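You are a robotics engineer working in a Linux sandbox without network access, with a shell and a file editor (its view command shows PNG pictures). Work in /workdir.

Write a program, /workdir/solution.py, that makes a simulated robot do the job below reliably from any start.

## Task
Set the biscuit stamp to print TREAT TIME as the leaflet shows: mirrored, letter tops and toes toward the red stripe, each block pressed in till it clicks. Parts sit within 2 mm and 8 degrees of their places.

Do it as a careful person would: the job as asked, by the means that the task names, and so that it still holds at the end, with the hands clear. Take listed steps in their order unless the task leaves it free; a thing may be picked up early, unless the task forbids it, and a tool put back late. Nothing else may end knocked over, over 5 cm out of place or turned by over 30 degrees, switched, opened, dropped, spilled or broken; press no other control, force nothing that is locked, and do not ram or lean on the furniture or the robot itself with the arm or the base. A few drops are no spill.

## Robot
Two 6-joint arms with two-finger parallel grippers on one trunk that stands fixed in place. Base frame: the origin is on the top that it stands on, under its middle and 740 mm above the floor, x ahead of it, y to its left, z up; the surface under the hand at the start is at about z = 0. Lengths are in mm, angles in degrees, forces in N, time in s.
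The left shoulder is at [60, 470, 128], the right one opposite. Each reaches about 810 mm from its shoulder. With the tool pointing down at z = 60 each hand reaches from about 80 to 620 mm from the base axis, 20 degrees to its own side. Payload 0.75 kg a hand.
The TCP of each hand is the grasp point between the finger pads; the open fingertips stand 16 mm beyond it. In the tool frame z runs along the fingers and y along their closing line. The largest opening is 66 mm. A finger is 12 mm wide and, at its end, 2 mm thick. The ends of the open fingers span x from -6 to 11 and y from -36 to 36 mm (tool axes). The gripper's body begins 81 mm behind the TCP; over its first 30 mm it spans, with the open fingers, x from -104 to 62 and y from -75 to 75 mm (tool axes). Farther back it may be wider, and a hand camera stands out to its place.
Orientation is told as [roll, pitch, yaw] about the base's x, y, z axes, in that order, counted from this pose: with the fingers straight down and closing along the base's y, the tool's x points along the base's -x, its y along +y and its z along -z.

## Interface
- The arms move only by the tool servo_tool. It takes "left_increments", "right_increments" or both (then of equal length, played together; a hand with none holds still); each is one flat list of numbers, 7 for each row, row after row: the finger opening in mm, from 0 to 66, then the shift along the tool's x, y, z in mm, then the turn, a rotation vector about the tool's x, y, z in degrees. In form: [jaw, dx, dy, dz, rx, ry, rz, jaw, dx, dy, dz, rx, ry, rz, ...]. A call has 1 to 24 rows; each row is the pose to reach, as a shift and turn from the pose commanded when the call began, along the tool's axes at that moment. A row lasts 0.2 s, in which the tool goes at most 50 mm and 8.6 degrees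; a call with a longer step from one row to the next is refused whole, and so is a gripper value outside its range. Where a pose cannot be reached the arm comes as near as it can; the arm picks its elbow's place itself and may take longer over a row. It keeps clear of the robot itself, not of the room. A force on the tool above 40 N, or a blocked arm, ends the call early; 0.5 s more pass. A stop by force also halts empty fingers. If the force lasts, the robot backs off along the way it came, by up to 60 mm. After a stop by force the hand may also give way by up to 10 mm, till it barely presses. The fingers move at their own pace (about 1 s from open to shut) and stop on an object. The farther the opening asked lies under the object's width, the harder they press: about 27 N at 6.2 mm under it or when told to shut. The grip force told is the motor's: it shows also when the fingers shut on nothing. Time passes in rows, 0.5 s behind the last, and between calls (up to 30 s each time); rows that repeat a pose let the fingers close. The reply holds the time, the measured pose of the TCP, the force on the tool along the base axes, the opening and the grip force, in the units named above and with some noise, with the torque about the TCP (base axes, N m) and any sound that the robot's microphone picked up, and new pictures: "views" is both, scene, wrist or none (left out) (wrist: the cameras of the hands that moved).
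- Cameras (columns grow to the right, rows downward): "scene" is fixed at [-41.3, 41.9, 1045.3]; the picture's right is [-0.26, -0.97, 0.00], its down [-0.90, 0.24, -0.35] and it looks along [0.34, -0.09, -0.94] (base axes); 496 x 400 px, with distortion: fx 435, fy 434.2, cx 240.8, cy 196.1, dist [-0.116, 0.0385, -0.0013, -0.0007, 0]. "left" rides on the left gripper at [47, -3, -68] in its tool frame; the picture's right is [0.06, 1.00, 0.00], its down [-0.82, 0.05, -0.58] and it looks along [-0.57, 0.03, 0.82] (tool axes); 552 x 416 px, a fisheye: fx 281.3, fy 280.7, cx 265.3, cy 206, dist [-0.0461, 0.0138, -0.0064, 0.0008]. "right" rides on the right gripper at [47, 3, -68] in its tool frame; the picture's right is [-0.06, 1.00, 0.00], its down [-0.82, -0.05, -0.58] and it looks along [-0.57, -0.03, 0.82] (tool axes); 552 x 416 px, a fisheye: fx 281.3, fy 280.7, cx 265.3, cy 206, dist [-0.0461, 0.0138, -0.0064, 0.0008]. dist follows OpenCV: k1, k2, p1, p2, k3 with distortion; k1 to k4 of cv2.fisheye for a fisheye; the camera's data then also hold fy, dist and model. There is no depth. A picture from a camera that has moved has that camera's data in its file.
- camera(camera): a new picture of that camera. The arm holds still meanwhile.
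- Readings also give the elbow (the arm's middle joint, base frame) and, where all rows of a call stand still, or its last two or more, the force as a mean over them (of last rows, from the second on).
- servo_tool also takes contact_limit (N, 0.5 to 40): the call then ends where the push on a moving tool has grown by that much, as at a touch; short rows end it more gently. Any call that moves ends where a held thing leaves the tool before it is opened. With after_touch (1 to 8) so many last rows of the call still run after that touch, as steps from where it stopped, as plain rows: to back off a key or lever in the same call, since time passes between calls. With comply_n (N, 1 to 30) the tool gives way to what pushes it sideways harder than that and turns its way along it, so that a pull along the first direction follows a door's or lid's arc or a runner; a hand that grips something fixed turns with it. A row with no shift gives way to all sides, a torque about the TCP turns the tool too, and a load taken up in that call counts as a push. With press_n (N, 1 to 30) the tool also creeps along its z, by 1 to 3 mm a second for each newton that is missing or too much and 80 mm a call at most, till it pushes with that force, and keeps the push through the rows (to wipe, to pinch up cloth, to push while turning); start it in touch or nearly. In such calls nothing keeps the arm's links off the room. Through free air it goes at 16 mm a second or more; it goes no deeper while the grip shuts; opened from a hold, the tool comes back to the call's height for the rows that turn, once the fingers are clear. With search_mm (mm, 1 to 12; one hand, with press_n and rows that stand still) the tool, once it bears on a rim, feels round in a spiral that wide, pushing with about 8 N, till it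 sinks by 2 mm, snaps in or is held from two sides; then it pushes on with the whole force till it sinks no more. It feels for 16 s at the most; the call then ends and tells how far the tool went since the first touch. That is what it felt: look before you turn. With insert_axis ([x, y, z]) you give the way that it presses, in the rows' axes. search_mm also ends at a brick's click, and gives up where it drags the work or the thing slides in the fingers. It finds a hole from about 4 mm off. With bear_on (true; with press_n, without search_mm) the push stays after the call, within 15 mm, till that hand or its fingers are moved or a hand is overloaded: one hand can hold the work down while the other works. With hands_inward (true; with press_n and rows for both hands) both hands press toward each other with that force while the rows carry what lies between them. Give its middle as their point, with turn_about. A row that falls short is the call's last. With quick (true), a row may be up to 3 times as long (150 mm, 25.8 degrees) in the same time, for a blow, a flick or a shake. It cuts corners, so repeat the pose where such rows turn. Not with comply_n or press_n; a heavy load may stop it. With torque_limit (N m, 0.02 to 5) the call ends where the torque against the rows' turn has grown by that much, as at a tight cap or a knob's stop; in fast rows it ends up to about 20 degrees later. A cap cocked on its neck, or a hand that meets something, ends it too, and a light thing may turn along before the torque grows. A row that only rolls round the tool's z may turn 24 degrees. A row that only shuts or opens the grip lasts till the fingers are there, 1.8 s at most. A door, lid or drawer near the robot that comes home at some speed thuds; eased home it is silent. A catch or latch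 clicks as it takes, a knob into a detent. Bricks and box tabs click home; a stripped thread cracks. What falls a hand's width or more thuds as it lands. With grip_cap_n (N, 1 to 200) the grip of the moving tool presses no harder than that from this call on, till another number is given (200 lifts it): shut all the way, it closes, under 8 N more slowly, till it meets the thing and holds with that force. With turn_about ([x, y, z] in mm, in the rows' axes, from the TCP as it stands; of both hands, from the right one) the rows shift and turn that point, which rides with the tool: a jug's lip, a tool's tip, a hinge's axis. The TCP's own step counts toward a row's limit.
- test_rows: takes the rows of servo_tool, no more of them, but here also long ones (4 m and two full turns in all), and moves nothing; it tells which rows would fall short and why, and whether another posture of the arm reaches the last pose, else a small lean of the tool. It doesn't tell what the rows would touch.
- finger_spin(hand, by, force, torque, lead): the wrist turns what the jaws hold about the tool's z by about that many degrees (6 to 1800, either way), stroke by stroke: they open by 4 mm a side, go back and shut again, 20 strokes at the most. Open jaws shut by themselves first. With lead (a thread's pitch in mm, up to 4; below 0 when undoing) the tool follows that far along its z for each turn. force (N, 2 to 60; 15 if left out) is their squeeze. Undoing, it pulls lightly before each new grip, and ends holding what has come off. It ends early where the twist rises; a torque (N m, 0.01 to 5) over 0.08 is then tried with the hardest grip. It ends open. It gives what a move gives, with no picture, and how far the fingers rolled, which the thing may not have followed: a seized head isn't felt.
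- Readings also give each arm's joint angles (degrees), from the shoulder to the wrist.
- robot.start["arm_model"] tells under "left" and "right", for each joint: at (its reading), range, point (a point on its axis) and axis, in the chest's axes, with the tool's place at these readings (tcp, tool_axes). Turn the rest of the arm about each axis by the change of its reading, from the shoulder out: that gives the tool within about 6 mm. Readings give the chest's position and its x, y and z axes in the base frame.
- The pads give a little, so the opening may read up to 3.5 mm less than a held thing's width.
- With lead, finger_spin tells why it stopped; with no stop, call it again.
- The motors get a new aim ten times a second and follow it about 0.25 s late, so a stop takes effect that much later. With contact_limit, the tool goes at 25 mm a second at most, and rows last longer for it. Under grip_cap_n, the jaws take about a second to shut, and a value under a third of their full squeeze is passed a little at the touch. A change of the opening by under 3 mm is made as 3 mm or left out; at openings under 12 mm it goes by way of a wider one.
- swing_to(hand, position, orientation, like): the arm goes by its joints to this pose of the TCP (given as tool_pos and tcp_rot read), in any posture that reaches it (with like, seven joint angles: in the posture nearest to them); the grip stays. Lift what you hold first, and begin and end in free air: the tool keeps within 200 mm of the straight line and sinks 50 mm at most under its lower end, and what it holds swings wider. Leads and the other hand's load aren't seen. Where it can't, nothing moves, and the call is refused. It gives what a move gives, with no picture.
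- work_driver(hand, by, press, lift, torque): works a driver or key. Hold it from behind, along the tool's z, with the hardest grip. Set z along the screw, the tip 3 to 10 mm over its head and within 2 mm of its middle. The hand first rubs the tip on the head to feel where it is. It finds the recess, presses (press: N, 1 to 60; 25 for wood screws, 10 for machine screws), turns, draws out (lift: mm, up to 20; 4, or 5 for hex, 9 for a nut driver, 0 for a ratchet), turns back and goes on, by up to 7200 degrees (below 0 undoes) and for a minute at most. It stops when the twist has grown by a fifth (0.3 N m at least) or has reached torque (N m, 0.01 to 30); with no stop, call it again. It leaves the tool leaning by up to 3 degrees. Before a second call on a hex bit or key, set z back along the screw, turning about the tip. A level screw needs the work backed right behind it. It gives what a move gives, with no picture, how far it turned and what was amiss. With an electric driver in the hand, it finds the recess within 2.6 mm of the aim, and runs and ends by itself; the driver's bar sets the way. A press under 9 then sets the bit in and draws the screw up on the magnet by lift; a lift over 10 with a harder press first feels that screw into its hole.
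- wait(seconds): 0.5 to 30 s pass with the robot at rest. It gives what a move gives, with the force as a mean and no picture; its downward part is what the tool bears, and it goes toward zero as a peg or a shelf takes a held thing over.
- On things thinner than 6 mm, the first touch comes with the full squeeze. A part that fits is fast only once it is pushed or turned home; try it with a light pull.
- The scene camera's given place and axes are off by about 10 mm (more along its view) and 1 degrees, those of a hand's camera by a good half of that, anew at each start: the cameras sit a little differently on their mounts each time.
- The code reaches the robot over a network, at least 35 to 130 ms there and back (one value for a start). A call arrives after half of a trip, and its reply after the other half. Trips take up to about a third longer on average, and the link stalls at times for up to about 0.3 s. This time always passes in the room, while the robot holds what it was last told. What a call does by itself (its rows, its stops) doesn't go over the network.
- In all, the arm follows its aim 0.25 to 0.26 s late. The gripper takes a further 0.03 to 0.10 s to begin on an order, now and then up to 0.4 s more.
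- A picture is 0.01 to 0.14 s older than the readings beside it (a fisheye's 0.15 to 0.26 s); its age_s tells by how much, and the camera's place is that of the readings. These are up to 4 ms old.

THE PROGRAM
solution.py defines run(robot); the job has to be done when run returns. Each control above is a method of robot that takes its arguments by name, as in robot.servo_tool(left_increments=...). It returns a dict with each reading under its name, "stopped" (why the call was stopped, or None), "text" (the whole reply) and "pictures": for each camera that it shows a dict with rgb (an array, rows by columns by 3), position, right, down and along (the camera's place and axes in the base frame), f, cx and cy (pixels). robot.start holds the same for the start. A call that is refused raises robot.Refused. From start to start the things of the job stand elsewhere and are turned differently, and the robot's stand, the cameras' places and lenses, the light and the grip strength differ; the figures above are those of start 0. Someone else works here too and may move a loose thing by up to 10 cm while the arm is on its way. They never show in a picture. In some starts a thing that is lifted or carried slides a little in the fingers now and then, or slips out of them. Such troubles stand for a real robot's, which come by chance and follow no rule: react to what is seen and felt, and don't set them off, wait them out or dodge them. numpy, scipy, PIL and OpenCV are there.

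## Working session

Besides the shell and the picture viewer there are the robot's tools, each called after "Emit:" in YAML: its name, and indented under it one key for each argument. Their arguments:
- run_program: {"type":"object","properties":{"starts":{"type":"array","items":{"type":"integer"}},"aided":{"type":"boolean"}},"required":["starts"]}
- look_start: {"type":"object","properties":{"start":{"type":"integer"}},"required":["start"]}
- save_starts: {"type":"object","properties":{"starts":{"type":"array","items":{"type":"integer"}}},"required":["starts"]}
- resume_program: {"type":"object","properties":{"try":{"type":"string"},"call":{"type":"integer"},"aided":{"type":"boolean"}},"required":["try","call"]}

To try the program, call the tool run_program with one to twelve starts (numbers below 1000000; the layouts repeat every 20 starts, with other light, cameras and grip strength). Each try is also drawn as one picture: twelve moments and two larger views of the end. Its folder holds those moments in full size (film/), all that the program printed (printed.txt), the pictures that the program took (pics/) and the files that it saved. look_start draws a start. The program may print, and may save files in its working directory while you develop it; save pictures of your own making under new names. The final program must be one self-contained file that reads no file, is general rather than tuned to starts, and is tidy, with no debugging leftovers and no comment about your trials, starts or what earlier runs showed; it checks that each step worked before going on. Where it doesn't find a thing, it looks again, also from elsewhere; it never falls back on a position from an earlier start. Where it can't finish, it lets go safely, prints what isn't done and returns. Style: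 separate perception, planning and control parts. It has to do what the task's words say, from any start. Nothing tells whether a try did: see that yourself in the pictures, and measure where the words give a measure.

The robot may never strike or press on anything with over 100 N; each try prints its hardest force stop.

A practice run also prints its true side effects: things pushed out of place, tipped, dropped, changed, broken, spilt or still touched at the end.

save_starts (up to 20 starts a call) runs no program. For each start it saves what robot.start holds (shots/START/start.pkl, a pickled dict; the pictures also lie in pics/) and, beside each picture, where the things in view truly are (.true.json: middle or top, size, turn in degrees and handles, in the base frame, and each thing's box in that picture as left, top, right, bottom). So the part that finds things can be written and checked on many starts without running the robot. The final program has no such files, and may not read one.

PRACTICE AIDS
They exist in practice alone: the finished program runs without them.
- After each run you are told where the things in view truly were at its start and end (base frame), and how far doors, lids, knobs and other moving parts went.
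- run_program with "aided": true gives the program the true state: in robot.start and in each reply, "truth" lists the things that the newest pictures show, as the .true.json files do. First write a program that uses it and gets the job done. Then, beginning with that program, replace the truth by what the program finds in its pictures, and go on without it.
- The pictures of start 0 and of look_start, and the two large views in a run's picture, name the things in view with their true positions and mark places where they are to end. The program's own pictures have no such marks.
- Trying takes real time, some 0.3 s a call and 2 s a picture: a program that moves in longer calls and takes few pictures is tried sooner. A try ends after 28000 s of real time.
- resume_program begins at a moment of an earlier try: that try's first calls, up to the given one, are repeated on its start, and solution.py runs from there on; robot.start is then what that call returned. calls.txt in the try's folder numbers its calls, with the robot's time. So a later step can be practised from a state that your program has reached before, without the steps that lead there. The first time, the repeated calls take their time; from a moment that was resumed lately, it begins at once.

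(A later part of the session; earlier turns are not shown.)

Emit:
run_program:
  starts: [221,223,224,226,227,229,230,232,234,239,241,244]

```text
start 221: the program ran to its end; ended at 1061 s after 679 calls; force stops 0; side effects: none; picture: runs/029_start221/film.png
truly, at the start (base frame, mm): type block middle [289.0, -164.0, 21.0], turned -3.0 degrees; type block middle [403.0, 106.0, 21.0], turned -140.0 degrees; type block middle [255.0, -345.0, 21.0], turned 55.0 degrees; type block middle [403.0, -47.0, 21.0], turned 96.0 degrees; type block middle [143.0, 162.0, 21.0], turned 50.0 degrees; type block middle [204.0, -238.0, 21.0], turned 41.0 degrees; type block middle [154.0, -10.0, 21.0], turned 49.0 degrees; type block middle [142.0, -241.0, 21.0], turned -134.0 degrees; type block middle [295.0, -332.0, 21.0], turned -4.0 degrees; type block middle [288.0, -89.0, 21.0], turned 19.0 degrees; type block middle [396.0, 11.0, 21.0], turned -25.0 degrees; type block middle [375.0, -92.0, 21.0], turned 153.0 degrees; stamp parts board middle [285.0, -70.0, 10.0], turned -90.0 degrees; stamp bar middle [233.0, -70.0, 28.0], turned -90.0 degrees; stamp leaflet middle [568.0, -187.0, 133.0], turned -90.0 degrees; carton leaflet middle [631.0, 260.0, 133.0], turned 90.0 degrees
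truly, at the end (base frame, mm): type block middle [232.0, 29.0, 49.0], turned -90.0 degrees; type block middle [232.0, 11.0, 49.0], turned -90.0 degrees; type block middle [232.0, -7.0, 49.0], turned -90.0 degrees; type block middle [232.0, -25.0, 49.0], turned -90.0 degrees; type block middle [232.0, -79.0, 49.0], turned -90.0 degrees; type block middle [232.0, -61.0, 49.0], turned 90.0 degrees; type block middle [232.0, -151.0, 49.0], turned -90.0 degrees; type block middle [232.0, -97.0, 49.0], turned -90.0 degrees; type block middle [232.0, -115.0, 49.0], turned -90.0 degrees; type block middle [232.0, -133.0, 49.0], turned -90.0 degrees; type block middle [232.0, -43.0, 49.0], turned -90.0 degrees; type block middle [232.0, -169.0, 49.0], turned -90.0 degrees; stamp bar middle [232.0, -70.0, 28.0], turned -90.0 degrees
The stamp is set.

start 223: the program ran to its end; ended at 1026 s after 655 calls; force stops 0; side effects: none; picture: runs/029_start223/film.png
truly, at the start (base frame, mm): type block middle [334.0, 22.0, 21.0], turned 130.0 degrees; type block middle [415.0, 196.0, 21.0], turned 53.0 degrees; type block middle [296.0, -279.0, 21.0], turned -16.0 degrees; type block middle [381.0, -108.0, 21.0], turned 22.0 degrees; type block middle [255.0, 177.0, 21.0], turned 11.0 degrees; type block middle [188.0, -295.0, 21.0], turned 83.0 degrees; type block middle [153.0, 140.0, 12.0], turned -155.0 degrees; type block middle [248.0, -309.0, 21.0], turned 157.0 degrees; type block middle [404.0, -326.0, 21.0], turned -76.0 degrees; type block middle [408.0, -11.0, 21.0], turned -27.0 degrees; type block middle [426.0, -67.0, 21.0], turned 65.0 degrees; type block middle [454.0, 107.0, 21.0], turned 176.0 degrees; stamp bar middle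 [283.0, -20.0, 28.0], turned -90.0 degrees; stamp parts board middle [335.0, -20.0, 10.0], turned -90.0 degrees; stamp leaflet middle [659.0, -141.0, 133.0], turned -83.0 degrees; carton leaflet middle [681.0, 310.0, 133.0], turned 90.0 degrees
truly, at the end (base frame, mm): type block middle [282.0, -118.0, 49.0], turned -90.0 degrees; type block middle [282.0, 62.0, 49.0], turned -90.0 degrees; type block middle [282.0, 44.0, 49.0], turned -90.0 degrees; type block middle [282.0, 26.0, 49.0], turned 90.0 degrees; type block middle [282.0, 8.0, 49.0], turned -90.0 degrees; type block middle [282.0, -10.0, 49.0], turned 89.0 degrees; type block middle [282.0, -100.0, 49.0], turned -90.0 degrees; type block middle [282.0, -46.0, 49.0], turned -90.0 degrees; type block middle [282.0, -64.0, 49.0], turned -90.0 degrees; type block middle [282.0, -82.0, 49.0], turned -90.0 degrees; type block middle [282.0, -28.0, 49.0], turned -90.0 degrees; type block middle [282.0, 80.0, 49.0], turned -90.0 degrees
Trying again: the block met something on its way down.
The stamp is set.

start 224: the program ran to its end; ended at 948 s after 610 calls; force stops 0; side effects: none; picture: runs/029_start224/film.png
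truly, at the start (base frame, mm): type block middle [419.0, -80.0, 21.0], turned -44.0 degrees; type block middle [337.0, 137.0, 21.0], turned -35.0 degrees; type block middle [238.0, -373.0, 21.0], turned 174.0 degrees; type block middle [280.0, 89.0, 21.0], turned -160.0 degrees; type block middle [160.0, -168.0, 21.0], turned 26.0 degrees; type block middle [176.0, -372.0, 21.0], turned -54.0 degrees; type block middle [176.0, 33.0, 21.0], turned -113.0 degrees; type block middle [106.0, -287.0, 13.0], turned 160.0 degrees; type block middle [411.0, -310.0, 21.0], turned -14.0 degrees; type block middle [342.0, -96.0, 21.0], turned 95.0 degrees; type block middle [356.0, 29.0, 21.0], turned -140.0 degrees; type block middle [411.0, -124.0, 21.0], turned 76.0 degrees; stamp bar middle [233.0, -70.0, 28.0], turned -90.0 degrees; stamp parts board middle [285.0, -70.0, 10.0], turned -90.0 degrees; stamp leaflet middle [572.0, -182.0, 133.0], turned -94.0 degrees
truly, at the end (base frame, mm): type block middle [232.0, -170.0, 49.0], turned -89.0 degrees; type block middle [232.0, 10.0, 49.0], turned -91.0 degrees; type block middle [232.0, -8.0, 49.0], turned -89.0 degrees; type block middle [232.0, -26.0, 49.0], turned -91.0 degrees; type block middle [232.0, -80.0, 49.0], turned -90.0 degrees; type block middle [232.0, -62.0, 49.0], turned 90.0 degrees; type block middle [232.0, -152.0, 49.0], turned -89.0 degrees; type block middle [232.0, -98.0, 49.0], turned -90.0 degrees; type block middle [232.0, -116.0, 49.0], turned -90.0 degrees; type block middle [232.0, -134.0, 49.0], turned -90.0 degrees; type block middle [232.0, -44.0, 49.0], turned -90.0 degrees; type block middle [232.0, 28.0, 49.0], turned -90.0 degrees; stamp bar middle [232.0, -71.0, 28.0], turned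 -90.0 degrees
The stamp is set.

start 226: the program ran to its end; ended at 1000 s after 636 calls; force stops 0; side effects: none; picture: runs/029_start226/film.png
truly, at the start (base frame, mm): type block middle [361.0, -62.0, 21.0], turned -60.0 degrees; type block middle [297.0, 17.0, 21.0], turned 46.0 degrees; type block middle [364.0, -210.0, 21.0], turned 79.0 degrees; type block middle [343.0, 34.0, 21.0], turned -38.0 degrees; type block middle [121.0, 343.0, 21.0], turned 144.0 degrees; type block middle [81.0, -137.0, 21.0], turned 137.0 degrees; type block middle [126.0, 15.0, 21.0], turned 166.0 degrees; type block middle [110.0, -73.0, 21.0], turned -80.0 degrees; type block middle [226.0, -281.0, 21.0], turned 145.0 degrees; type block middle [334.0, 207.0, 21.0], turned 12.0 degrees; type block middle [315.0, -168.0, 21.0], turned -26.0 degrees; type block middle [263.0, 216.0, 21.0], turned -79.0 degrees; stamp leaflet middle [568.0, -111.0, 133.0], turned -93.0 degrees; stamp parts board middle [235.0, 30.0, 10.0], turned -90.0 degrees; stamp bar middle [183.0, 30.0, 28.0], turned -90.0 degrees; carton leaflet middle [581.0, 360.0, 133.0], turned 90.0 degrees
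truly, at the end (base frame, mm): type block middle [182.0, -68.0, 49.0], turned -90.0 degrees; type block middle [182.0, -14.0, 49.0], turned -90.0 degrees; type block middle [183.0, 94.0, 49.0], turned -90.0 degrees; type block middle [183.0, 76.0, 49.0], turned -90.0 degrees; type block middle [182.0, 22.0, 49.0], turned -90.0 degrees; type block middle [182.0, 40.0, 49.0], turned 90.0 degrees; type block middle [183.0, 58.0, 49.0], turned -90.0 degrees; type block middle [182.0, 4.0, 49.0], turned -91.0 degrees; type block middle [183.0, 112.0, 49.0], turned -91.0 degrees; type block middle [182.0, -32.0, 49.0], turned -90.0 degrees; type block middle [182.0, -50.0, 49.0], turned -90.0 degrees; type block middle [183.0, 130.0, 49.0], turned -90.0 degrees; carton leaflet middle [581.0, 360.0, 133.0], turned 90.0 degrees
The stamp is set.

start 227: the program ran to its end; ended at 1071 s after 643 calls; force stops 0; side effects: none; picture: runs/029_start227/film.png
truly, at the start (base frame, mm): type block middle [406.0, 8.0, 21.0], turned -135.0 degrees; type block middle [290.0, -167.0, 21.0], turned 74.0 degrees; type block middle [328.0, -383.0, 21.0], turned -62.0 degrees; type block middle [352.0, 126.0, 21.0], turned -95.0 degrees; type block middle [175.0, -47.0, 21.0], turned -133.0 degrees; type block middle [144.0, -343.0, 21.0], turned 144.0 degrees; type block middle [190.0, 230.0, 21.0], turned 29.0 degrees; type block middle [201.0, -340.0, 21.0], turned 145.0 degrees; type block middle [373.0, -344.0, 21.0], turned 117.0 degrees; type block middle [361.0, -214.0, 21.0], turned 9.0 degrees; type block middle [353.0, 38.0, 21.0], turned -141.0 degrees; type block middle [380.0, -37.0, 21.0], turned -141.0 degrees; stamp bar middle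 [233.0, -70.0, 28.0], turned -90.0 degrees; stamp parts board middle [285.0, -70.0, 10.0], turned -90.0 degrees; stamp leaflet middle [560.0, -179.0, 133.0], turned -89.0 degrees; carton leaflet middle [631.0, 260.0, 133.0], turned 90.0 degrees
truly, at the end (base frame, mm): type block middle [232.0, 28.0, 49.0], turned -90.0 degrees; type block middle [232.0, 10.0, 49.0], turned -90.0 degrees; type block middle [232.0, -8.0, 49.0], turned -90.0 degrees; type block middle [232.0, -26.0, 49.0], turned -90.0 degrees; type block middle [232.0, -152.0, 49.0], turned -90.0 degrees; type block middle [232.0, -62.0, 49.0], turned 90.0 degrees; type block middle [232.0, -44.0, 49.0], turned -90.0 degrees; type block middle [232.0, -98.0, 49.0], turned -90.0 degrees; type block middle [232.0, -116.0, 49.0], turned -90.0 degrees; type block middle [232.0, -134.0, 49.0], turned -90.0 degrees; type block middle [232.0, -80.0, 49.0], turned -90.0 degrees; type block middle [232.0, -170.0, 49.0], turned -90.0 degrees; stamp bar middle [232.0, -71.0, 28.0], turned -90.0 degrees
truly, parts that move: brown carton front top flap turns from 90 (shut) to 0 (open) degrees: 0 at the start, 0 to 0 on the way, 0 at the end
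The stamp is set.

start 229: the program ran to its end; ended at 999 s after 609 calls; force stops 0; side effects: none; picture: runs/029_start229/film.png
truly, at the start (base frame, mm): type block middle [315.0, -144.0, 21.0], turned 49.0 degrees; type block middle [324.0, 26.0, 21.0], turned -166.0 degrees; type block middle [257.0, -384.0, 21.0], turned -75.0 degrees; type block middle [402.0, 4.0, 21.0], turned -80.0 degrees; type block middle [182.0, 115.0, 21.0], turned 72.0 degrees; type block middle [186.0, -407.0, 12.0], turned -93.0 degrees; type block middle [151.0, 172.0, 21.0], turned -125.0 degrees; type block middle [182.0, 61.0, 21.0], turned -2.0 degrees; type block middle [317.0, -345.0, 21.0], turned -127.0 degrees; type block middle [306.0, -19.0, 21.0], turned -56.0 degrees; type block middle [358.0, -119.0, 21.0], turned 134.0 degrees; type block middle [383.0, -56.0, 21.0], turned -110.0 degrees; stamp bar middle [233.0, -70.0, 28.0], turned -90.0 degrees; stamp parts board middle [285.0, -70.0, 10.0], turned -90.0 degrees; carton leaflet middle [631.0, 260.0, 133.0], turned 90.0 degrees; stamp leaflet middle [578.0, -274.0, 133.0], turned -92.0 degrees
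truly, at the end (base frame, mm): type block middle [232.0, -170.0, 49.0], turned -90.0 degrees; type block middle [232.0, 10.0, 49.0], turned -90.0 degrees; type block middle [232.0, -8.0, 49.0], turned -90.0 degrees; type block middle [232.0, -26.0, 49.0], turned -90.0 degrees; type block middle [232.0, -80.0, 49.0], turned -90.0 degrees; type block middle [232.0, -62.0, 49.0], turned -90.0 degrees; type block middle [232.0, -44.0, 49.0], turned -90.0 degrees; type block middle [232.0, -98.0, 49.0], turned -90.0 degrees; type block middle [232.0, -116.0, 49.0], turned -90.0 degrees; type block middle [232.0, -134.0, 49.0], turned -90.0 degrees; type block middle [232.0, -152.0, 49.0], turned -90.0 degrees; type block middle [232.0, 28.0, 49.0], turned -90.0 degrees; stamp leaflet middle [578.0, -274.0, 133.0], turned -92.0 degrees; stamp bar middle [232.0, -71.0, 28.0], turned -90.0 degrees
The stamp is set.

start 230: the program ran to its end; ended at 1106 s after 688 calls; force stops 0; side effects: none; picture: runs/029_start230/film.png
truly, at the start (base frame, mm): type block middle [417.0, 181.0, 21.0], turned -42.0 degrees; type block middle [354.0, 34.0, 21.0], turned -157.0 degrees; type block middle [377.0, -252.0, 21.0], turned 43.0 degrees; type block middle [442.0, -19.0, 21.0], turned 98.0 degrees; type block middle [209.0, 42.0, 21.0], turned 15.0 degrees; type block middle [251.0, -234.0, 21.0], turned -23.0 degrees; type block middle [270.0, 284.0, 21.0], turned -50.0 degrees; type block middle [214.0, -182.0, 21.0], turned 66.0 degrees; type block middle [314.0, -287.0, 21.0], turned -131.0 degrees; type block middle [363.0, 230.0, 21.0], turned 177.0 degrees; type block middle [400.0, 3.0, 21.0], turned -107.0 degrees; type block middle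 [371.0, 189.0, 21.0], turned 121.0 degrees; stamp bar middle [283.0, 30.0, 28.0], turned -90.0 degrees; stamp parts board middle [335.0, 30.0, 10.0], turned -90.0 degrees; stamp leaflet middle [612.0, -101.0, 133.0], turned -90.0 degrees; carton leaflet middle [681.0, 360.0, 133.0], turned 90.0 degrees
truly, at the end (base frame, mm): type block middle [282.0, 129.0, 49.0], turned -90.0 degrees; type block middle [282.0, -15.0, 49.0], turned -90.0 degrees; type block middle [282.0, 93.0, 49.0], turned -90.0 degrees; type block middle [282.0, 75.0, 49.0], turned 90.0 degrees; type block middle [282.0, 57.0, 49.0], turned -90.0 degrees; type block middle [282.0, 39.0, 49.0], turned -90.0 degrees; type block middle [282.0, -51.0, 49.0], turned -90.0 degrees; type block middle [282.0, 3.0, 49.0], turned -90.0 degrees; type block middle [282.0, 111.0, 49.0], turned -90.0 degrees; type block middle [282.0, -33.0, 49.0], turned -90.0 degrees; type block middle [282.0, 21.0, 49.0], turned -90.0 degrees; type block middle [282.0, -69.0, 49.0], turned -90.0 degrees
The stamp is set.

start 232: the program ran to its end; ended at 1075 s after 658 calls; force stops 0; side effects: none; picture: runs/029_start232/film.png
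truly, at the start (base frame, mm): type block middle [392.0, -160.0, 21.0], turned -166.0 degrees; type block middle [407.0, -56.0, 21.0], turned -164.0 degrees; type block middle [246.0, -287.0, 21.0], turned -98.0 degrees; type block middle [282.0, 195.0, 21.0], turned -105.0 degrees; type block middle [125.0, 239.0, 21.0], turned 156.0 degrees; type block middle [138.0, 56.0, 21.0], turned -86.0 degrees; type block middle [169.0, 144.0, 21.0], turned -161.0 degrees; type block middle [150.0, -245.0, 21.0], turned 84.0 degrees; type block middle [376.0, -226.0, 21.0], turned -45.0 degrees; type block middle [329.0, 156.0, 21.0], turned 107.0 degrees; type block middle [393.0, -114.0, 21.0], turned -155.0 degrees; type block middle [413.0, 29.0, 21.0], turned 124.0 degrees; stamp parts board middle [285.0, 30.0, 10.0], turned -90.0 degrees; stamp bar middle [233.0, 30.0, 28.0], turned -90.0 degrees; stamp leaflet middle [592.0, -168.0, 133.0], turned -97.0 degrees; carton leaflet middle [631.0, 360.0, 133.0], turned 90.0 degrees
truly, at the end (base frame, mm): type block middle [232.0, 130.0, 49.0], turned -90.0 degrees; type block middle [232.0, 112.0, 49.0], turned -90.0 degrees; type block middle [232.0, 94.0, 49.0], turned -90.0 degrees; type block middle [232.0, 76.0, 49.0], turned -90.0 degrees; type block middle [232.0, 22.0, 49.0], turned -90.0 degrees; type block middle [232.0, 40.0, 49.0], turned -90.0 degrees; type block middle [232.0, 58.0, 49.0], turned -90.0 degrees; type block middle [232.0, 4.0, 49.0], turned -90.0 degrees; type block middle [232.0, -14.0, 49.0], turned -90.0 degrees; type block middle [232.0, -32.0, 49.0], turned -90.0 degrees; type block middle [232.0, -50.0, 49.0], turned -90.0 degrees; type block middle [232.0, -68.0, 49.0], turned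 -90.0 degrees
The stamp is set.

start 234: the program ran to its end; ended at 1105 s after 697 calls; force stops 0; side effects: none; picture: runs/029_start234/film.png
truly, at the start (base frame, mm): type block middle [344.0, -111.0, 21.0], turned 34.0 degrees; type block middle [418.0, 19.0, 21.0], turned 50.0 degrees; type block middle [422.0, -299.0, 21.0], turned 108.0 degrees; type block middle [400.0, 152.0, 21.0], turned 0.0 degrees; type block middle [192.0, 247.0, 21.0], turned -63.0 degrees; type block middle [207.0, 77.0, 21.0], turned -79.0 degrees; type block middle [221.0, 27.0, 21.0], turned 113.0 degrees; type block middle [228.0, -151.0, 21.0], turned -125.0 degrees; type block middle [331.0, -319.0, 21.0], turned 151.0 degrees; type block middle [353.0, 39.0, 21.0], turned -123.0 degrees; type block middle [357.0, -29.0, 21.0], turned -60.0 degrees; type block middle [362.0, 88.0, 21.0], turned 127.0 degrees; stamp bar middle [283.0, -20.0, 28.0], turned -90.0 degrees; stamp parts board middle [335.0, -20.0, 10.0], turned -90.0 degrees; stamp leaflet middle [640.0, -200.0, 133.0], turned -82.0 degrees; carton leaflet middle [681.0, 310.0, 133.0], turned 90.0 degrees
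truly, at the end (base frame, mm): type block middle [282.0, -120.0, 49.0], turned -91.0 degrees; type block middle [283.0, 60.0, 49.0], turned -90.0 degrees; type block middle [283.0, 42.0, 49.0], turned -90.0 degrees; type block middle [282.0, 24.0, 49.0], turned 90.0 degrees; type block middle [282.0, 6.0, 49.0], turned -90.0 degrees; type block middle [282.0, -12.0, 49.0], turned 90.0 degrees; type block middle [282.0, -102.0, 49.0], turned -90.0 degrees; type block middle [282.0, -48.0, 49.0], turned -90.0 degrees; type block middle [282.0, -66.0, 49.0], turned -90.0 degrees; type block middle [282.0, -84.0, 49.0], turned -90.0 degrees; type block middle [282.0, -30.0, 49.0], turned -90.0 degrees; type block middle [283.0, 78.0, 49.0], turned -90.0 degrees
Trying again: the fingers didn't get round the block.
The stamp is set.

start 239: the program ran to its end; ended at 1164 s after 725 calls; force stops 0; side effects: none; picture: runs/029_start239/film.png
truly, at the start (base frame, mm): type block middle [319.0, 139.0, 21.0], turned -68.0 degrees; type block middle [372.0, -129.0, 21.0], turned 64.0 degrees; type block middle [392.0, -258.0, 21.0], turned -138.0 degrees; type block middle [393.0, 98.0, 21.0], turned 157.0 degrees; type block middle [183.0, -14.0, 21.0], turned 141.0 degrees; type block middle [107.0, -222.0, 13.0], turned -176.0 degrees; type block middle [141.0, 86.0, 21.0], turned 18.0 degrees; type block middle [126.0, -153.0, 21.0], turned 139.0 degrees; type block middle [406.0, -217.0, 21.0], turned -16.0 degrees; type block middle [366.0, -58.0, 21.0], turned 168.0 degrees; type block middle [277.0, -112.0, 21.0], turned 162.0 degrees; type block middle [292.0, 29.0, 21.0], turned -86.0 degrees; stamp parts board middle [285.0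, 30.0, 10.0], turned -90.0 degrees; stamp bar middle [233.0, 30.0, 28.0], turned -90.0 degrees; stamp leaflet middle [591.0, -156.0, 133.0], turned -88.0 degrees; carton leaflet middle [631.0, 360.0, 133.0], turned 90.0 degrees
truly, at the end (base frame, mm): type block middle [232.0, 129.0, 49.0], turned -90.0 degrees; type block middle [232.0, -15.0, 49.0], turned -90.0 degrees; type block middle [232.0, 93.0, 49.0], turned -90.0 degrees; type block middle [232.0, 75.0, 49.0], turned -90.0 degrees; type block middle [232.0, 21.0, 49.0], turned -90.0 degrees; type block middle [232.0, 39.0, 49.0], turned -90.0 degrees; type block middle [232.0, 57.0, 49.0], turned -90.0 degrees; type block middle [232.0, 3.0, 49.0], turned -90.0 degrees; type block middle [232.0, 111.0, 49.0], turned -90.0 degrees; type block middle [232.0, -33.0, 49.0], turned -90.0 degrees; type block middle [232.0, -51.0, 49.0], turned -90.0 degrees; type block middle [232.0, -69.0, 49.0], turned -90.0 degrees
The stamp is set.

start 241: the program ran to its end; ended at 1169 s after 756 calls; force stops 0; side effects: none; picture: runs/029_start241/film.png
truly, at the start (base frame, mm): type block middle [289.0, -164.0, 21.0], turned -3.0 degrees; type block middle [403.0, 106.0, 21.0], turned -140.0 degrees; type block middle [255.0, -345.0, 21.0], turned 55.0 degrees; type block middle [403.0, -47.0, 21.0], turned 96.0 degrees; type block middle [143.0, 162.0, 21.0], turned 50.0 degrees; type block middle [204.0, -238.0, 21.0], turned 41.0 degrees; type block middle [154.0, -10.0, 21.0], turned 49.0 degrees; type block middle [142.0, -241.0, 21.0], turned -134.0 degrees; type block middle [295.0, -332.0, 21.0], turned -4.0 degrees; type block middle [288.0, -89.0, 21.0], turned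 19.0 degrees; type block middle [396.0, 11.0, 21.0], turned -25.0 degrees; type block middle [375.0, -92.0, 21.0], turned 153.0 degrees; stamp leaflet middle [568.0, -187.0, 133.0], turned -90.0 degrees; stamp parts board middle [285.0, -70.0, 10.0], turned -90.0 degrees; stamp bar middle [233.0, -70.0, 28.0], turned -90.0 degrees; carton leaflet middle [631.0, 260.0, 133.0], turned 90.0 degrees
truly, at the end (base frame, mm): type block middle [232.0, 28.0, 49.0], turned -90.0 degrees; type block middle [232.0, 10.0, 49.0], turned -90.0 degrees; type block middle [232.0, -8.0, 49.0], turned -90.0 degrees; type block middle [232.0, -26.0, 49.0], turned 90.0 degrees; type block middle [232.0, -80.0, 49.0], turned -90.0 degrees; type block middle [232.0, -62.0, 49.0], turned -89.0 degrees; type block middle [232.0, -152.0, 49.0], turned -89.0 degrees; type block middle [232.0, -98.0, 49.0], turned -90.0 degrees; type block middle [232.0, -116.0, 49.0], turned -90.0 degrees; type block middle [232.0, -134.0, 49.0], turned -90.0 degrees; type block middle [232.0, -44.0, 49.0], turned -90.0 degrees; type block middle [232.0, -170.0, 49.0], turned -90.0 degrees; stamp bar middle [232.0, -71.0, 28.0], turned -90.0 degrees
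Trying again: the block didn't go into its pocket.
The stamp is set.

start 244: the program ran to its end; ended at 994 s after 644 calls; force stops 0; side effects: none; picture: runs/029_start244/film.png
truly, at the start (base frame, mm): type block middle [419.0, -80.0, 21.0], turned -44.0 degrees; type block middle [337.0, 137.0, 21.0], turned -35.0 degrees; type block middle [238.0, -373.0, 21.0], turned 174.0 degrees; type block middle [280.0, 89.0, 21.0], turned -160.0 degrees; type block middle [160.0, -168.0, 21.0], turned 26.0 degrees; type block middle [176.0, -372.0, 21.0], turned -54.0 degrees; type block middle [175.0, 33.0, 21.0], turned -113.0 degrees; type block middle [106.0, -287.0, 13.0], turned 160.0 degrees; type block middle [411.0, -310.0, 21.0], turned -14.0 degrees; type block middle [342.0, -96.0, 21.0], turned 95.0 degrees; type block middle [356.0, 29.0, 21.0], turned -140.0 degrees; type block middle [411.0, -124.0, 21.0], turned 76.0 degrees; stamp bar middle [233.0, -70.0, 28.0], turned -90.0 degrees; stamp parts board middle [285.0, -70.0, 10.0], turned -90.0 degrees; stamp leaflet middle [572.0, -182.0, 133.0], turned -94.0 degrees; carton leaflet middle [631.0, 260.0, 133.0], turned 90.0 degrees
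truly, at the end (base frame, mm): type block middle [232.0, -169.0, 49.0], turned -90.0 degrees; type block middle [233.0, 11.0, 49.0], turned -90.0 degrees; type block middle [232.0, -7.0, 49.0], turned -90.0 degrees; type block middle [232.0, -25.0, 49.0], turned -90.0 degrees; type block middle [232.0, -79.0, 49.0], turned -90.0 degrees; type block middle [232.0, -61.0, 49.0], turned 90.0 degrees; type block middle [232.0, -151.0, 49.0], turned -90.0 degrees; type block middle [232.0, -97.0, 49.0], turned -90.0 degrees; type block middle [232.0, -115.0, 49.0], turned -90.0 degrees; type block middle [232.0, -133.0, 49.0], turned -90.0 degrees; type block middle [232.0, -43.0, 49.0], turned -90.0 degrees; type block middle [233.0, 29.0, 49.0], turned -90.0 degrees; stamp bar middle [232.0, -70.0, 28.0], turned -90.0 degrees
Trying again: the block met something on its way down.
The stamp is set.
```

```bash
cd /workdir; for s in 223 234 241 244; do echo == $s; grep -a -B12 -A7 "TROUBLE" runs/029_start$s/out.txt | grep -av "identify\|glyph\|^[0-9]* --" | cut -c1-135 | tail -14; done
```

```text
== 223
447 PLAN right flat None [ 252.62 -313.09   20.93] width 24.0 lean 32 yaw -22 att 0 cramped 0
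456   refit [ 252.47 -312.52   20.56] moved [-0.15  0.57 -0.37] 0.14 rating 0.97 1.0
461   at [ 0.64 -0.01 -0.54] 0.36 F [1.1 0.3 2.9] op 39.8 0.1
462   at [ 0.53  0.09 -1.11] 0.22 F [ 0.7 -0.1  0.6] op 22.7 33.3
464   held [ 4.31  0.16 12.63] moved [-0.16  0.16  0.32] [ 0.13  0.23 -0.02] rating 1.95 0.98
464  SETDOWN upright [ 292.38 -202.78   26.5 ] lean -48 yaw -60 onward True cost 81.4
470   held [ 4.3   0.28 11.74] moved [-0.02  0.11 -0.88] [ 0.   -1.49 -0.02] rating 1.28 0.79
473 TROUBLE the block met something on its way down
476   held [ 4.31  0.28 11.88] moved [0.01 0.   0.14] [-0.26  0.74  0.21] rating 1.27 0.8
476  SETDOWN upright [ 202.39 -142.77   26.5 ] lean -48 yaw -60 onward True cost 56.43
479   held [ 4.38  0.32 11.7 ] moved [ 0.07  0.03 -0.19] [ 0.11 -0.28 -0.17] rating 1.56 0.85
482   at [1.95 1.23 0.5 ] 0.45 F [0.7 2.3 6.4] op 22.7 32.7
494   bar [-0.64 -0.27  0.41  0.05  0.08  0.21] 0.98 175 marks (2, 0) rating 196
== 234
897   held [ 1.96 -0.62 11.32] moved [-0.26 -0.62  0.26] [-0.2   0.55 -0.02] rating 1.83 0.92
897  SETDOWN upright [369.85 -11.7   26.5 ] lean -21 yaw -120 onward True cost 43.68
899   mark [-0.18 -0.25]
902   at [-0.05  0.34  0.54] 0.28 F [-0.6  0.6  4.3] op 23.0 29.6
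904 PLAN right upright paw [369.78 -11.39  26.5 ] width 24.0 lean 0 yaw 60 att 4 cramped 0
914   refit [370.16 -12.26  27.69] moved [ 0.38 -0.87  1.19] 0.66 rating 1.2 0.97
920   at [-0.21 -1.41 -4.23] 0.67 F [ 1.3  0.9 -3.5] op 39.8 0.1
920 TROUBLE the fingers didn't get round the block
931   bar [-0.62 -0.19 -0.19  0.26 -0.05  0.19] 0.94 61 marks (4, 0) rating 105
931 stray None
934   bar [-0.11  0.25  0.34  0.5  -0.01 -0.11] 0.98 94 marks (10, 0) rating 212
934 stray None
944   bar [ 0.54 -0.89 -0.12  0.32 -0.07  0.2 ] 0.79 75 marks (5, 0) rating 115
944 stray None
== 241
1075   refit [ 146.82 -147.85   27.27] moved [-1.76  0.8   0.77] 0.45 rating 1.2 0.9
1080   at [-0.73 -0.12 -0.03] 0.24 F [ 1.   2.3 -0.7] op 40.0 0.1
1081   at [-0.8  -0.71 -0.34] 0.26 F [ 1.4  4.  -0.8] op 22.9 29.8
1083   held [ 3.07 -0.19 12.83] moved [ 0.13 -0.19  0.15] [ 0.21  0.03 -0.2 ] rating 1.75 0.85
1088   mark [ 0.56 -0.36]
1088   bar [-0.43  0.54  0.08  0.18 -0.14  0.14] 0.58 32 marks (6, 1) rating 69
1093   dip [-3.99 -1.12 22.06] F [-2.1 -4.3 -2. ] clicked False
1093 TROUBLE the block didn't go into its pocket
1096   mark [ 0.19 -0.01]
1096   held [ 3.24 -0.26 14.07] moved [ 0.18 -0.07  1.25] [ 0.39  6.65 -0.1 ] rating 1.26 0.74
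1096  SETDOWN upright [328.03 -88.45  26.5 ] lean -7 yaw 80 onward True cost 64.79
1099   mark [-0.56  0.18]
1099   held [ 2.88 -0.33 13.36] moved [-0.36 -0.07 -0.71] [-0.34 -6.85 -0.19] rating 1.75 1.0
== 244
320 PLAN left flat None [291.23  87.14  22.4 ] width 24.0 lean -40 yaw -160 att 0 cramped 0
332   refit [291.37  86.65  22.16] moved [ 0.14 -0.49 -0.24] 0.86 rating 0.98 1.0
334   at [-0.2  -0.69  0.63] 0.48 F [1.2 0.2 2.9] op 40.1 0.0
335   at [-0.9  -0.02  0.92] 0.33 F [ 1.1 -0.8 -0.6] op 23.0 32.9
337   held [ 3.81 -0.4  13.51] moved [-0.95 -0.4   0.36] [ 0.17 -1.15  0.11] rating 1.2 0.53
337  SETDOWN upright [276.37 106.46  26.5 ] lean 40 yaw -140 onward True cost 67.33
343   mark [-0.41 -0.02]
346 TROUBLE the block met something on its way down
349   mark [-0. -0.]
349  SETDOWN upright [201.37 107.2   26.5 ] lean 40 yaw -120 onward True cost 58.98
352   mark [-0.  0.]
```

```bash
cd /workdir && python dev/mk_final.py && cp solution.py solution_dev_backup.py && cp final.py solution.py && python -m py_compile solution.py && wc -l solution.py && grep -n "trace(\|open(\|imwrite\|np.save\|pickle\|truth" solution.py
```

```text
used once: ['run']
attrs never read: set()
2158 lines; long: []
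2157 solution.py
32:    sine, cosine = np.linalg.norm(skew), (np.trace(matrix) - 1) / 2
```

```bash
cd /workdir && sed -n 1,330p solution.py
```

```text
"""Set the biscuit stamp to print TREAT TIME.

Both arms are first calibrated on close views of the stamp bar.  Then each block is found with the hand
cameras, stood upright by regrasping, read, lowered into its pocket and pressed until its click is heard.

Parts of this file: geometry, the parts' shapes, perception, the arm's model and its calibration,
planning, control, and the job itself (run).  Lengths are in mm, angles in degrees.
"""
import functools
import itertools

import cv2
import numpy as np
from scipy.optimize import least_squares

# =============================================================================
# Geometry
# =============================================================================

X, Y, Z = np.eye(3)
FINGERS_DOWN = np.diag([-1.0, 1.0, -1.0])


def turn(vector):
    """Rotation matrix of a rotation vector."""
    return cv2.Rodrigues(np.radians(np.asarray(vector, float)))[0]


def turn_vector(matrix):
    """Rotation vector of a rotation matrix."""
    skew = np.array([matrix[2, 1] - matrix[1, 2], matrix[0, 2] - matrix[2, 0], matrix[1, 0] - matrix[0, 1]]) / 2
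    sine, cosine = np.linalg.norm(skew), (np.trace(matrix) - 1) / 2
    if cosine < -0.9:
        return np.degrees(cv2.Rodrigues(np.ascontiguousarray(matrix))[0].ravel())
    return np.degrees(skew * (np.arctan2(sine, cosine) / sine if sine > 1e-12 else 1.0))


def pose(position=(0, 0, 0), rotation=None):
    """A 4 x 4 pose, or a stack of them."""
    position, rotation = np.asarray(position, float), np.eye(3) if rotation is None else rotation
    result = np.zeros(np.broadcast_shapes(position.shape[:-1], rotation.shape[:-2]) + (4, 4))
    result[..., :3, :3], result[..., :3, 3], result[..., 3, 3] = rotation, position, 1.0
    return result


def twist(six):
    """Pose from a shift and a rotation vector."""
    return pose(six[:3], turn(six[3:]))


def untwist(frame):
    return np.r_[frame[:3, 3], turn_vector(frame[:3, :3])]


def inverse(frame):
    return pose(-frame[:3, :3].T @ frame[:3, 3], frame[:3, :3].T)


def carry(frame, points):
    """Points moved by a pose, or by each of a stack of poses."""
    if frame.ndim == 2:
        return np.asarray(points, float) @ frame[:3, :3].T + frame[:3, 3]
    return points @ np.swapaxes(frame[:, :3, :3], 1, 2) + frame[:, None, :3, 3]


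def shifted(frame, shift):
    return pose(frame[..., :3, 3] + shift, frame[..., :3, :3])


def unit(vectors):
    return vectors / (np.linalg.norm(vectors, axis=-1, keepdims=True) + 1e-12)


def nearest_rotation(matrix):
    u, _, v = np.linalg.svd(matrix)
    return u @ v


def heading(vector):
    return np.degrees(np.arctan2(vector[..., 1], vector[..., 0]))


def wrap(angle):
    return (angle + 180) % 360 - 180


def distance(a, b):
    return float(np.linalg.norm(a[:3, 3] - b[:3, 3]))


def angle_between(a, b):
    return float(np.linalg.norm(turn_vector(a[:3, :3].T @ b[:3, :3])))


def box_corners(low, high):
    return np.array(list(itertools.product(*zip(low, high))), float)


def tool_pose(position, yaw, lean=0.0):
    """Fingers down, turned by yaw; a positive lean lifts the side of the hand camera."""
    return pose(position, turn(yaw * Z) @ FINGERS_DOWN @ turn(lean * Y))


# =============================================================================
# The parts
# =============================================================================

# Bar frame: x along the row of pockets, y toward the red stripe, z up, origin on the middle of its top.
PITCH, POCKET = 18.0, (14.75, 20.8)
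BAR_HALF, STRIPE_FROM, BAR_TOP, BOARD_TOP = (113.0, 19.0), 13.4, 43.0, 12.0
BAR = ((-116, -22, -31), (116, 22, 0))
# The board, the cradle on it and the room that the leaflets stand in, in the frame of the bar in its cradle.
BOARD = ((-320, -108, -60), (320, 212, -31))
CRADLE = (((-80, -31, -31), (80, 31, -22)), ((-126, -19, -31), (126, 19, -22)))
LEAFLET_FACE, BEHIND_BOARD = pose([0, 220, -BAR_TOP], turn(-25 * X)), ((-600, 295, -60), (600, 600, 230))
# The leaflet's row as seen from above, left to right with the stripe on top.
ROW = ("paw", "E", "M", "I", "T", "bone", "T", "A", "E", "R", "T", "paw")

# Block frame: as the bar's when the block is set; origin in the middle of its head.
HEAD = (np.array([-8.5, -12.0, -7.5]), np.array([8.5, 12.0, 7.5]))
FOOT = (np.array([-6.9, -10.0, -14.5]), np.array([6.9, 10.0, -7.5]))
GLYPH = (np.array([-6.8, -9.6, 7.5]), np.array([6.8, 9.6, 10.5]))
BLOCK = (np.array([-8.5, -12.0, -14.5]), np.array([8.5, 12.0, 10.5]))
FACE_MIDDLE, HEAD_ROUND, FOOT_ROUND = HEAD[1] * Z, 0.6, 1.1


class Block:
    """A loose block.  Unless it is `sure`, only its place is known; once it is read, y points to its glyph's top."""

    def __init__(self, frame, sure=False):
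        self.frame, self.sure = frame, sure
        self.glyph, self.readings = None, 0
        self.views, self.sighted = [], None
        self.attempts, self.carries, self.tried = 0, 0, []

    def doubt(self):
        self.sure, self.glyph, self.readings, self.views = False, None, 0, []

    def times_tried(self, hold):
        return sum(angle_between(hold, earlier) < 6 for earlier in self.tried)

    @property
    def position(self):
        return self.frame[:3, 3]


def pocket_x(index):
    return (index - (len(ROW) - 1) / 2) * PITCH


def seat(index):
    """Pose, in the bar's frame, of a block that is set."""
    return pose([pocket_x(index), 0, -HEAD[0][2]])


# =============================================================================
# Perception
# =============================================================================

class Picture:
    """One picture with its lens.  `frame` is the best known pose of the camera in the base frame."""

    def __init__(self, data):
        self.rgb = np.ascontiguousarray(np.asarray(data["rgb"])[..., :3], dtype=np.float32)
        self.smooth = cv2.GaussianBlur(self.rgb, (0, 0), 0.7)
        self.size = np.array(self.rgb.shape[1::-1])
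        self.focal = np.array([data["f"], data.get("fy", data["f"])], float)
        self.centre = np.array([data["cx"], data["cy"]], float)
        self.fisheye = data.get("model") == "fisheye"
        self.dist = np.asarray(data.get("dist", np.zeros(5)), float)
        axes = np.array([data["right"], data["down"], data["along"]], float).T
        self.told = pose(data["position"], nearest_rotation(axes))
        self.frame = self.told
        self.hidden = np.zeros(self.rgb.shape[:2], np.uint8)
        if self.fisheye:
            self.hidden[:] = 1
            cv2.circle(self.hidden, tuple(int(c) for c in self.size // 2), int(0.5 * self.size[0]), 0, -1)
        self.beyond_lens = self.hidden.copy()

    def project(self, points):
        """Pixels of points given in the camera's frame."""
        k, flat, depth = self.dist, points[..., :2], points[..., 2:]
        if self.fisheye:
            radius = np.linalg.norm(flat, axis=-1, keepdims=True) + 1e-9
            theta = np.arctan2(radius, depth)
            t2 = np.minimum(theta * theta, 2.0)
            return flat * (theta * (1 + t2 * (k[0] + t2 * (k[1] + t2 * (k[2] + t2 * k[3])))) / radius) \
                * self.focal + self.centre
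        flat = flat / np.maximum(depth, 1e-3)
        a, b = flat[..., 0], flat[..., 1]
        r2 = a * a + b * b
        gain = 1 + r2 * (k[0] + r2 * (k[1] + r2 * k[4]))
        bent = np.stack([a * gain + 2 * k[2] * a * b + k[3] * (r2 + 2 * a * a),
                         b * gain + k[2] * (r2 + 2 * b * b) + 2 * k[3] * a * b], -1)
        return bent * self.focal + self.centre

    def pixels(self, points):
        """Pixels of points given in the base frame."""
        return self.project(carry(inverse(self.frame), points))

    def rays(self, pixels):
        """Directions, in the camera's frame, of pixels."""
        pixels = np.asarray(pixels, float).reshape(-1, 1, 2)
        lens = np.array([[self.focal[0], 0, self.centre[0]], [0, self.focal[1], self.centre[1]], [0, 0, 1]])
        undo = cv2.fisheye.undistortPoints if self.fisheye else cv2.undistortPoints
        flat = undo(pixels, lens, self.dist).reshape(-1, 2)
        return unit(np.c_[flat, np.ones(len(flat))])

    def on_level(self, pixels, height):
        """Where the rays of pixels meet a level plane."""
        rays, eye = self.rays(pixels) @ self.frame[:3, :3].T, self.frame[:3, 3]
        return eye + rays * ((height - eye[2]) / np.minimum(rays[:, 2:], -1e-3))

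    def sample(self, pixels, image=None):
        image = self.smooth if image is None else image
        pixels = np.asarray(pixels, np.float32)
        return cv2.remap(image, pixels[..., 0], pixels[..., 1], cv2.INTER_LINEAR, borderMode=cv2.BORDER_REPLICATE)

    def shows(self, pixels, hidden=None, rim=3):
        hidden = self.hidden if hidden is None else hidden
        inside = ((pixels >= rim) & (pixels < self.size - 1 - rim)).all(-1)
        index = np.clip(np.rint(pixels), 0, self.size - 1).astype(int)
        return inside & (hidden[index[..., 1], index[..., 0]] == 0)

    def cover(self, mask, points, margin=0):
        """Mark the outline of a convex body (points in the camera's frame) in a mask."""
        if (points[:, 2] > -0.5 * np.linalg.norm(points, axis=1)).all():
            hull = cv2.convexHull(np.rint(self.project(points)).astype(np.int32))
            cv2.fillConvexPoly(mask, hull, 1)
            if margin:
                cv2.polylines(mask, [hull], True, 1, 2 * margin + 1)

    def flatten(self, plane, xs, ys, hidden=None):
        """The picture as it lies on the xy plane of a frame (given in the camera's frame), and what shows."""
        grid = np.stack([*np.meshgrid(xs, ys), np.zeros((len(ys), len(xs)))], -1)
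        pixels = self.project(carry(plane, grid))
        return self.sample(pixels), self.shows(pixels, hidden)


class Edges:
    """Points on the edges of a model, each with the edge's direction and the side that faces outward."""

    def __init__(self, lines, spacing):
        points, along, outward, line_of = [], [], [], []
        for number, (start, end, out) in enumerate(lines):
            start, end = np.asarray(start, float), np.asarray(end, float)
            count = max(2, round(np.linalg.norm(end - start) / spacing))
            for share in (np.arange(count) + 0.5) / count:
                points.append(start + share * (end - start))
                along.append(unit(end - start))
                outward.append(out)
                line_of.append(number)
        self.points, self.along = np.array(points), np.array(along)
        self.outward, self.line = np.array(outward, float), np.array(line_of)

    def in_picture(self, picture, frame, chosen=slice(None)):
        """Pixels of the points and the edges' outward normals in the picture."""
        points = self.points[chosen]
        pixels = picture.project(carry(frame, points))
        along = unit(picture.project(carry(frame, points + 0.1 * self.along[chosen])) - pixels)
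        normals = along[:, ::-1] * [-1, 1]
        out = picture.project(carry(frame, points + 0.1 * self.outward[chosen])) - pixels
        return pixels, normals * np.where((normals * out).sum(1) < 0, -1, 1)[:, None]


def find_steps(picture, pixels, normals, reach, strength):
    """Along each normal, the offset and size of the best step; strength() rates colour gradients."""
    offsets = np.arange(-np.ceil(2 * reach) - 2, np.ceil(2 * reach) + 3) / 2
    colours = picture.sample(pixels[:, None] + offsets[None, :, None] * normals[:, None])
    size = strength(colours[:, 2:] - colours[:, :-2], colours[:, 1:-1])
    inner = size[:, 1:-1]
    peaks = np.where((inner >= size[:, :-2]) & (inner >= size[:, 2:]), inner, 0)
    best = (np.sqrt(np.maximum(peaks, 0)) / (1 + 0.7 * (offsets[2:-2] / reach) ** 2)).argmax(1)
    rows = np.arange(len(best))
    before, top, after = size[rows, best], size[rows, best + 1], size[rows, best + 2]
    refined = np.clip(0.25 * (before - after) / np.minimum(before - 2 * top + after, -1e-6), -0.25, 0.25)
    return offsets[best + 2] + refined, peaks[rows, best]


MARK_WEIGHT = 4.0     # a mark counts for as much as so many edge points


class Fit:
    """A model's pose in the camera's frame and how well the picture bears it out."""

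    def __init__(self, frame, support=0.0, count=0, information=None):
        self.frame, self.support, self.count, self.information = frame, support, count, information
        self.rating = -1.0


def fit_edges(picture, edges, frame, visible, strength, floor, reaches, prior, spread, marks=()):
    """Move a model until its edges lie on the picture's.

    visible(frame) picks the edge points that show; the pose is held toward `prior`
    with `spread` (mm and degrees about the model's own axes).  Marks are pairs of
    a point of the model and the pixel at which it has been found.
    """
    stiffness = np.diag(1 / np.asarray(spread, float) ** 2)
    nudges = [twist(1e-2 * step) for step in np.eye(6)]
    for reach in reaches:
        chosen = np.flatnonzero(visible(frame))
        if len(chosen) < 12:
            return Fit(frame)
        points = edges.points[chosen]
        pixels, normals = edges.in_picture(picture, frame, chosen)
        offset, size = find_steps(picture, pixels, normals, reach, strength)
        found, count = size > floor, len(points)
        for (point, pixel), normal in itertools.product(marks, np.eye(2)):
            expected = picture.project(carry(frame, point))
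            points, pixels = np.vstack([points, point]), np.vstack([pixels, expected])
            normals = np.vstack([normals, normal])
            offset, found = np.r_[offset, (pixel - expected) @ normal], np.r_[found, MARK_WEIGHT]
        slope = np.stack([((picture.project(carry(frame @ nudge, points)) - pixels) * normals).sum(1) / 1e-2
                          for nudge in nudges], 1)
        drift, step = untwist(inverse(prior) @ frame), np.zeros(6)
        for scale in (0.7 * reach, 0.4 * reach, max(0.25 * reach, 0.4)):
            weight = found / (1 + ((offset - slope @ step) / scale) ** 2) ** 2 / max(0.5, 0.3 * reach) ** 2
            information = (slope.T * weight) @ slope
            step = np.linalg.solve(information + stiffness, (slope.T * weight) @ offset - stiffness @ drift)
        frame = frame @ twist(step)
    good = (found * (np.abs(offset - slope @ step) < 0.8))[:count]
    return Fit(frame, good.mean(), int(good.sum()), information)


# ---- the bar ----------------------------------------------------------------

def bar_edges():
    lines = []
    (w, h), (half_x, half_y) = np.array(POCKET) / 2, BAR_HALF
    for index in range(len(ROW)):
```

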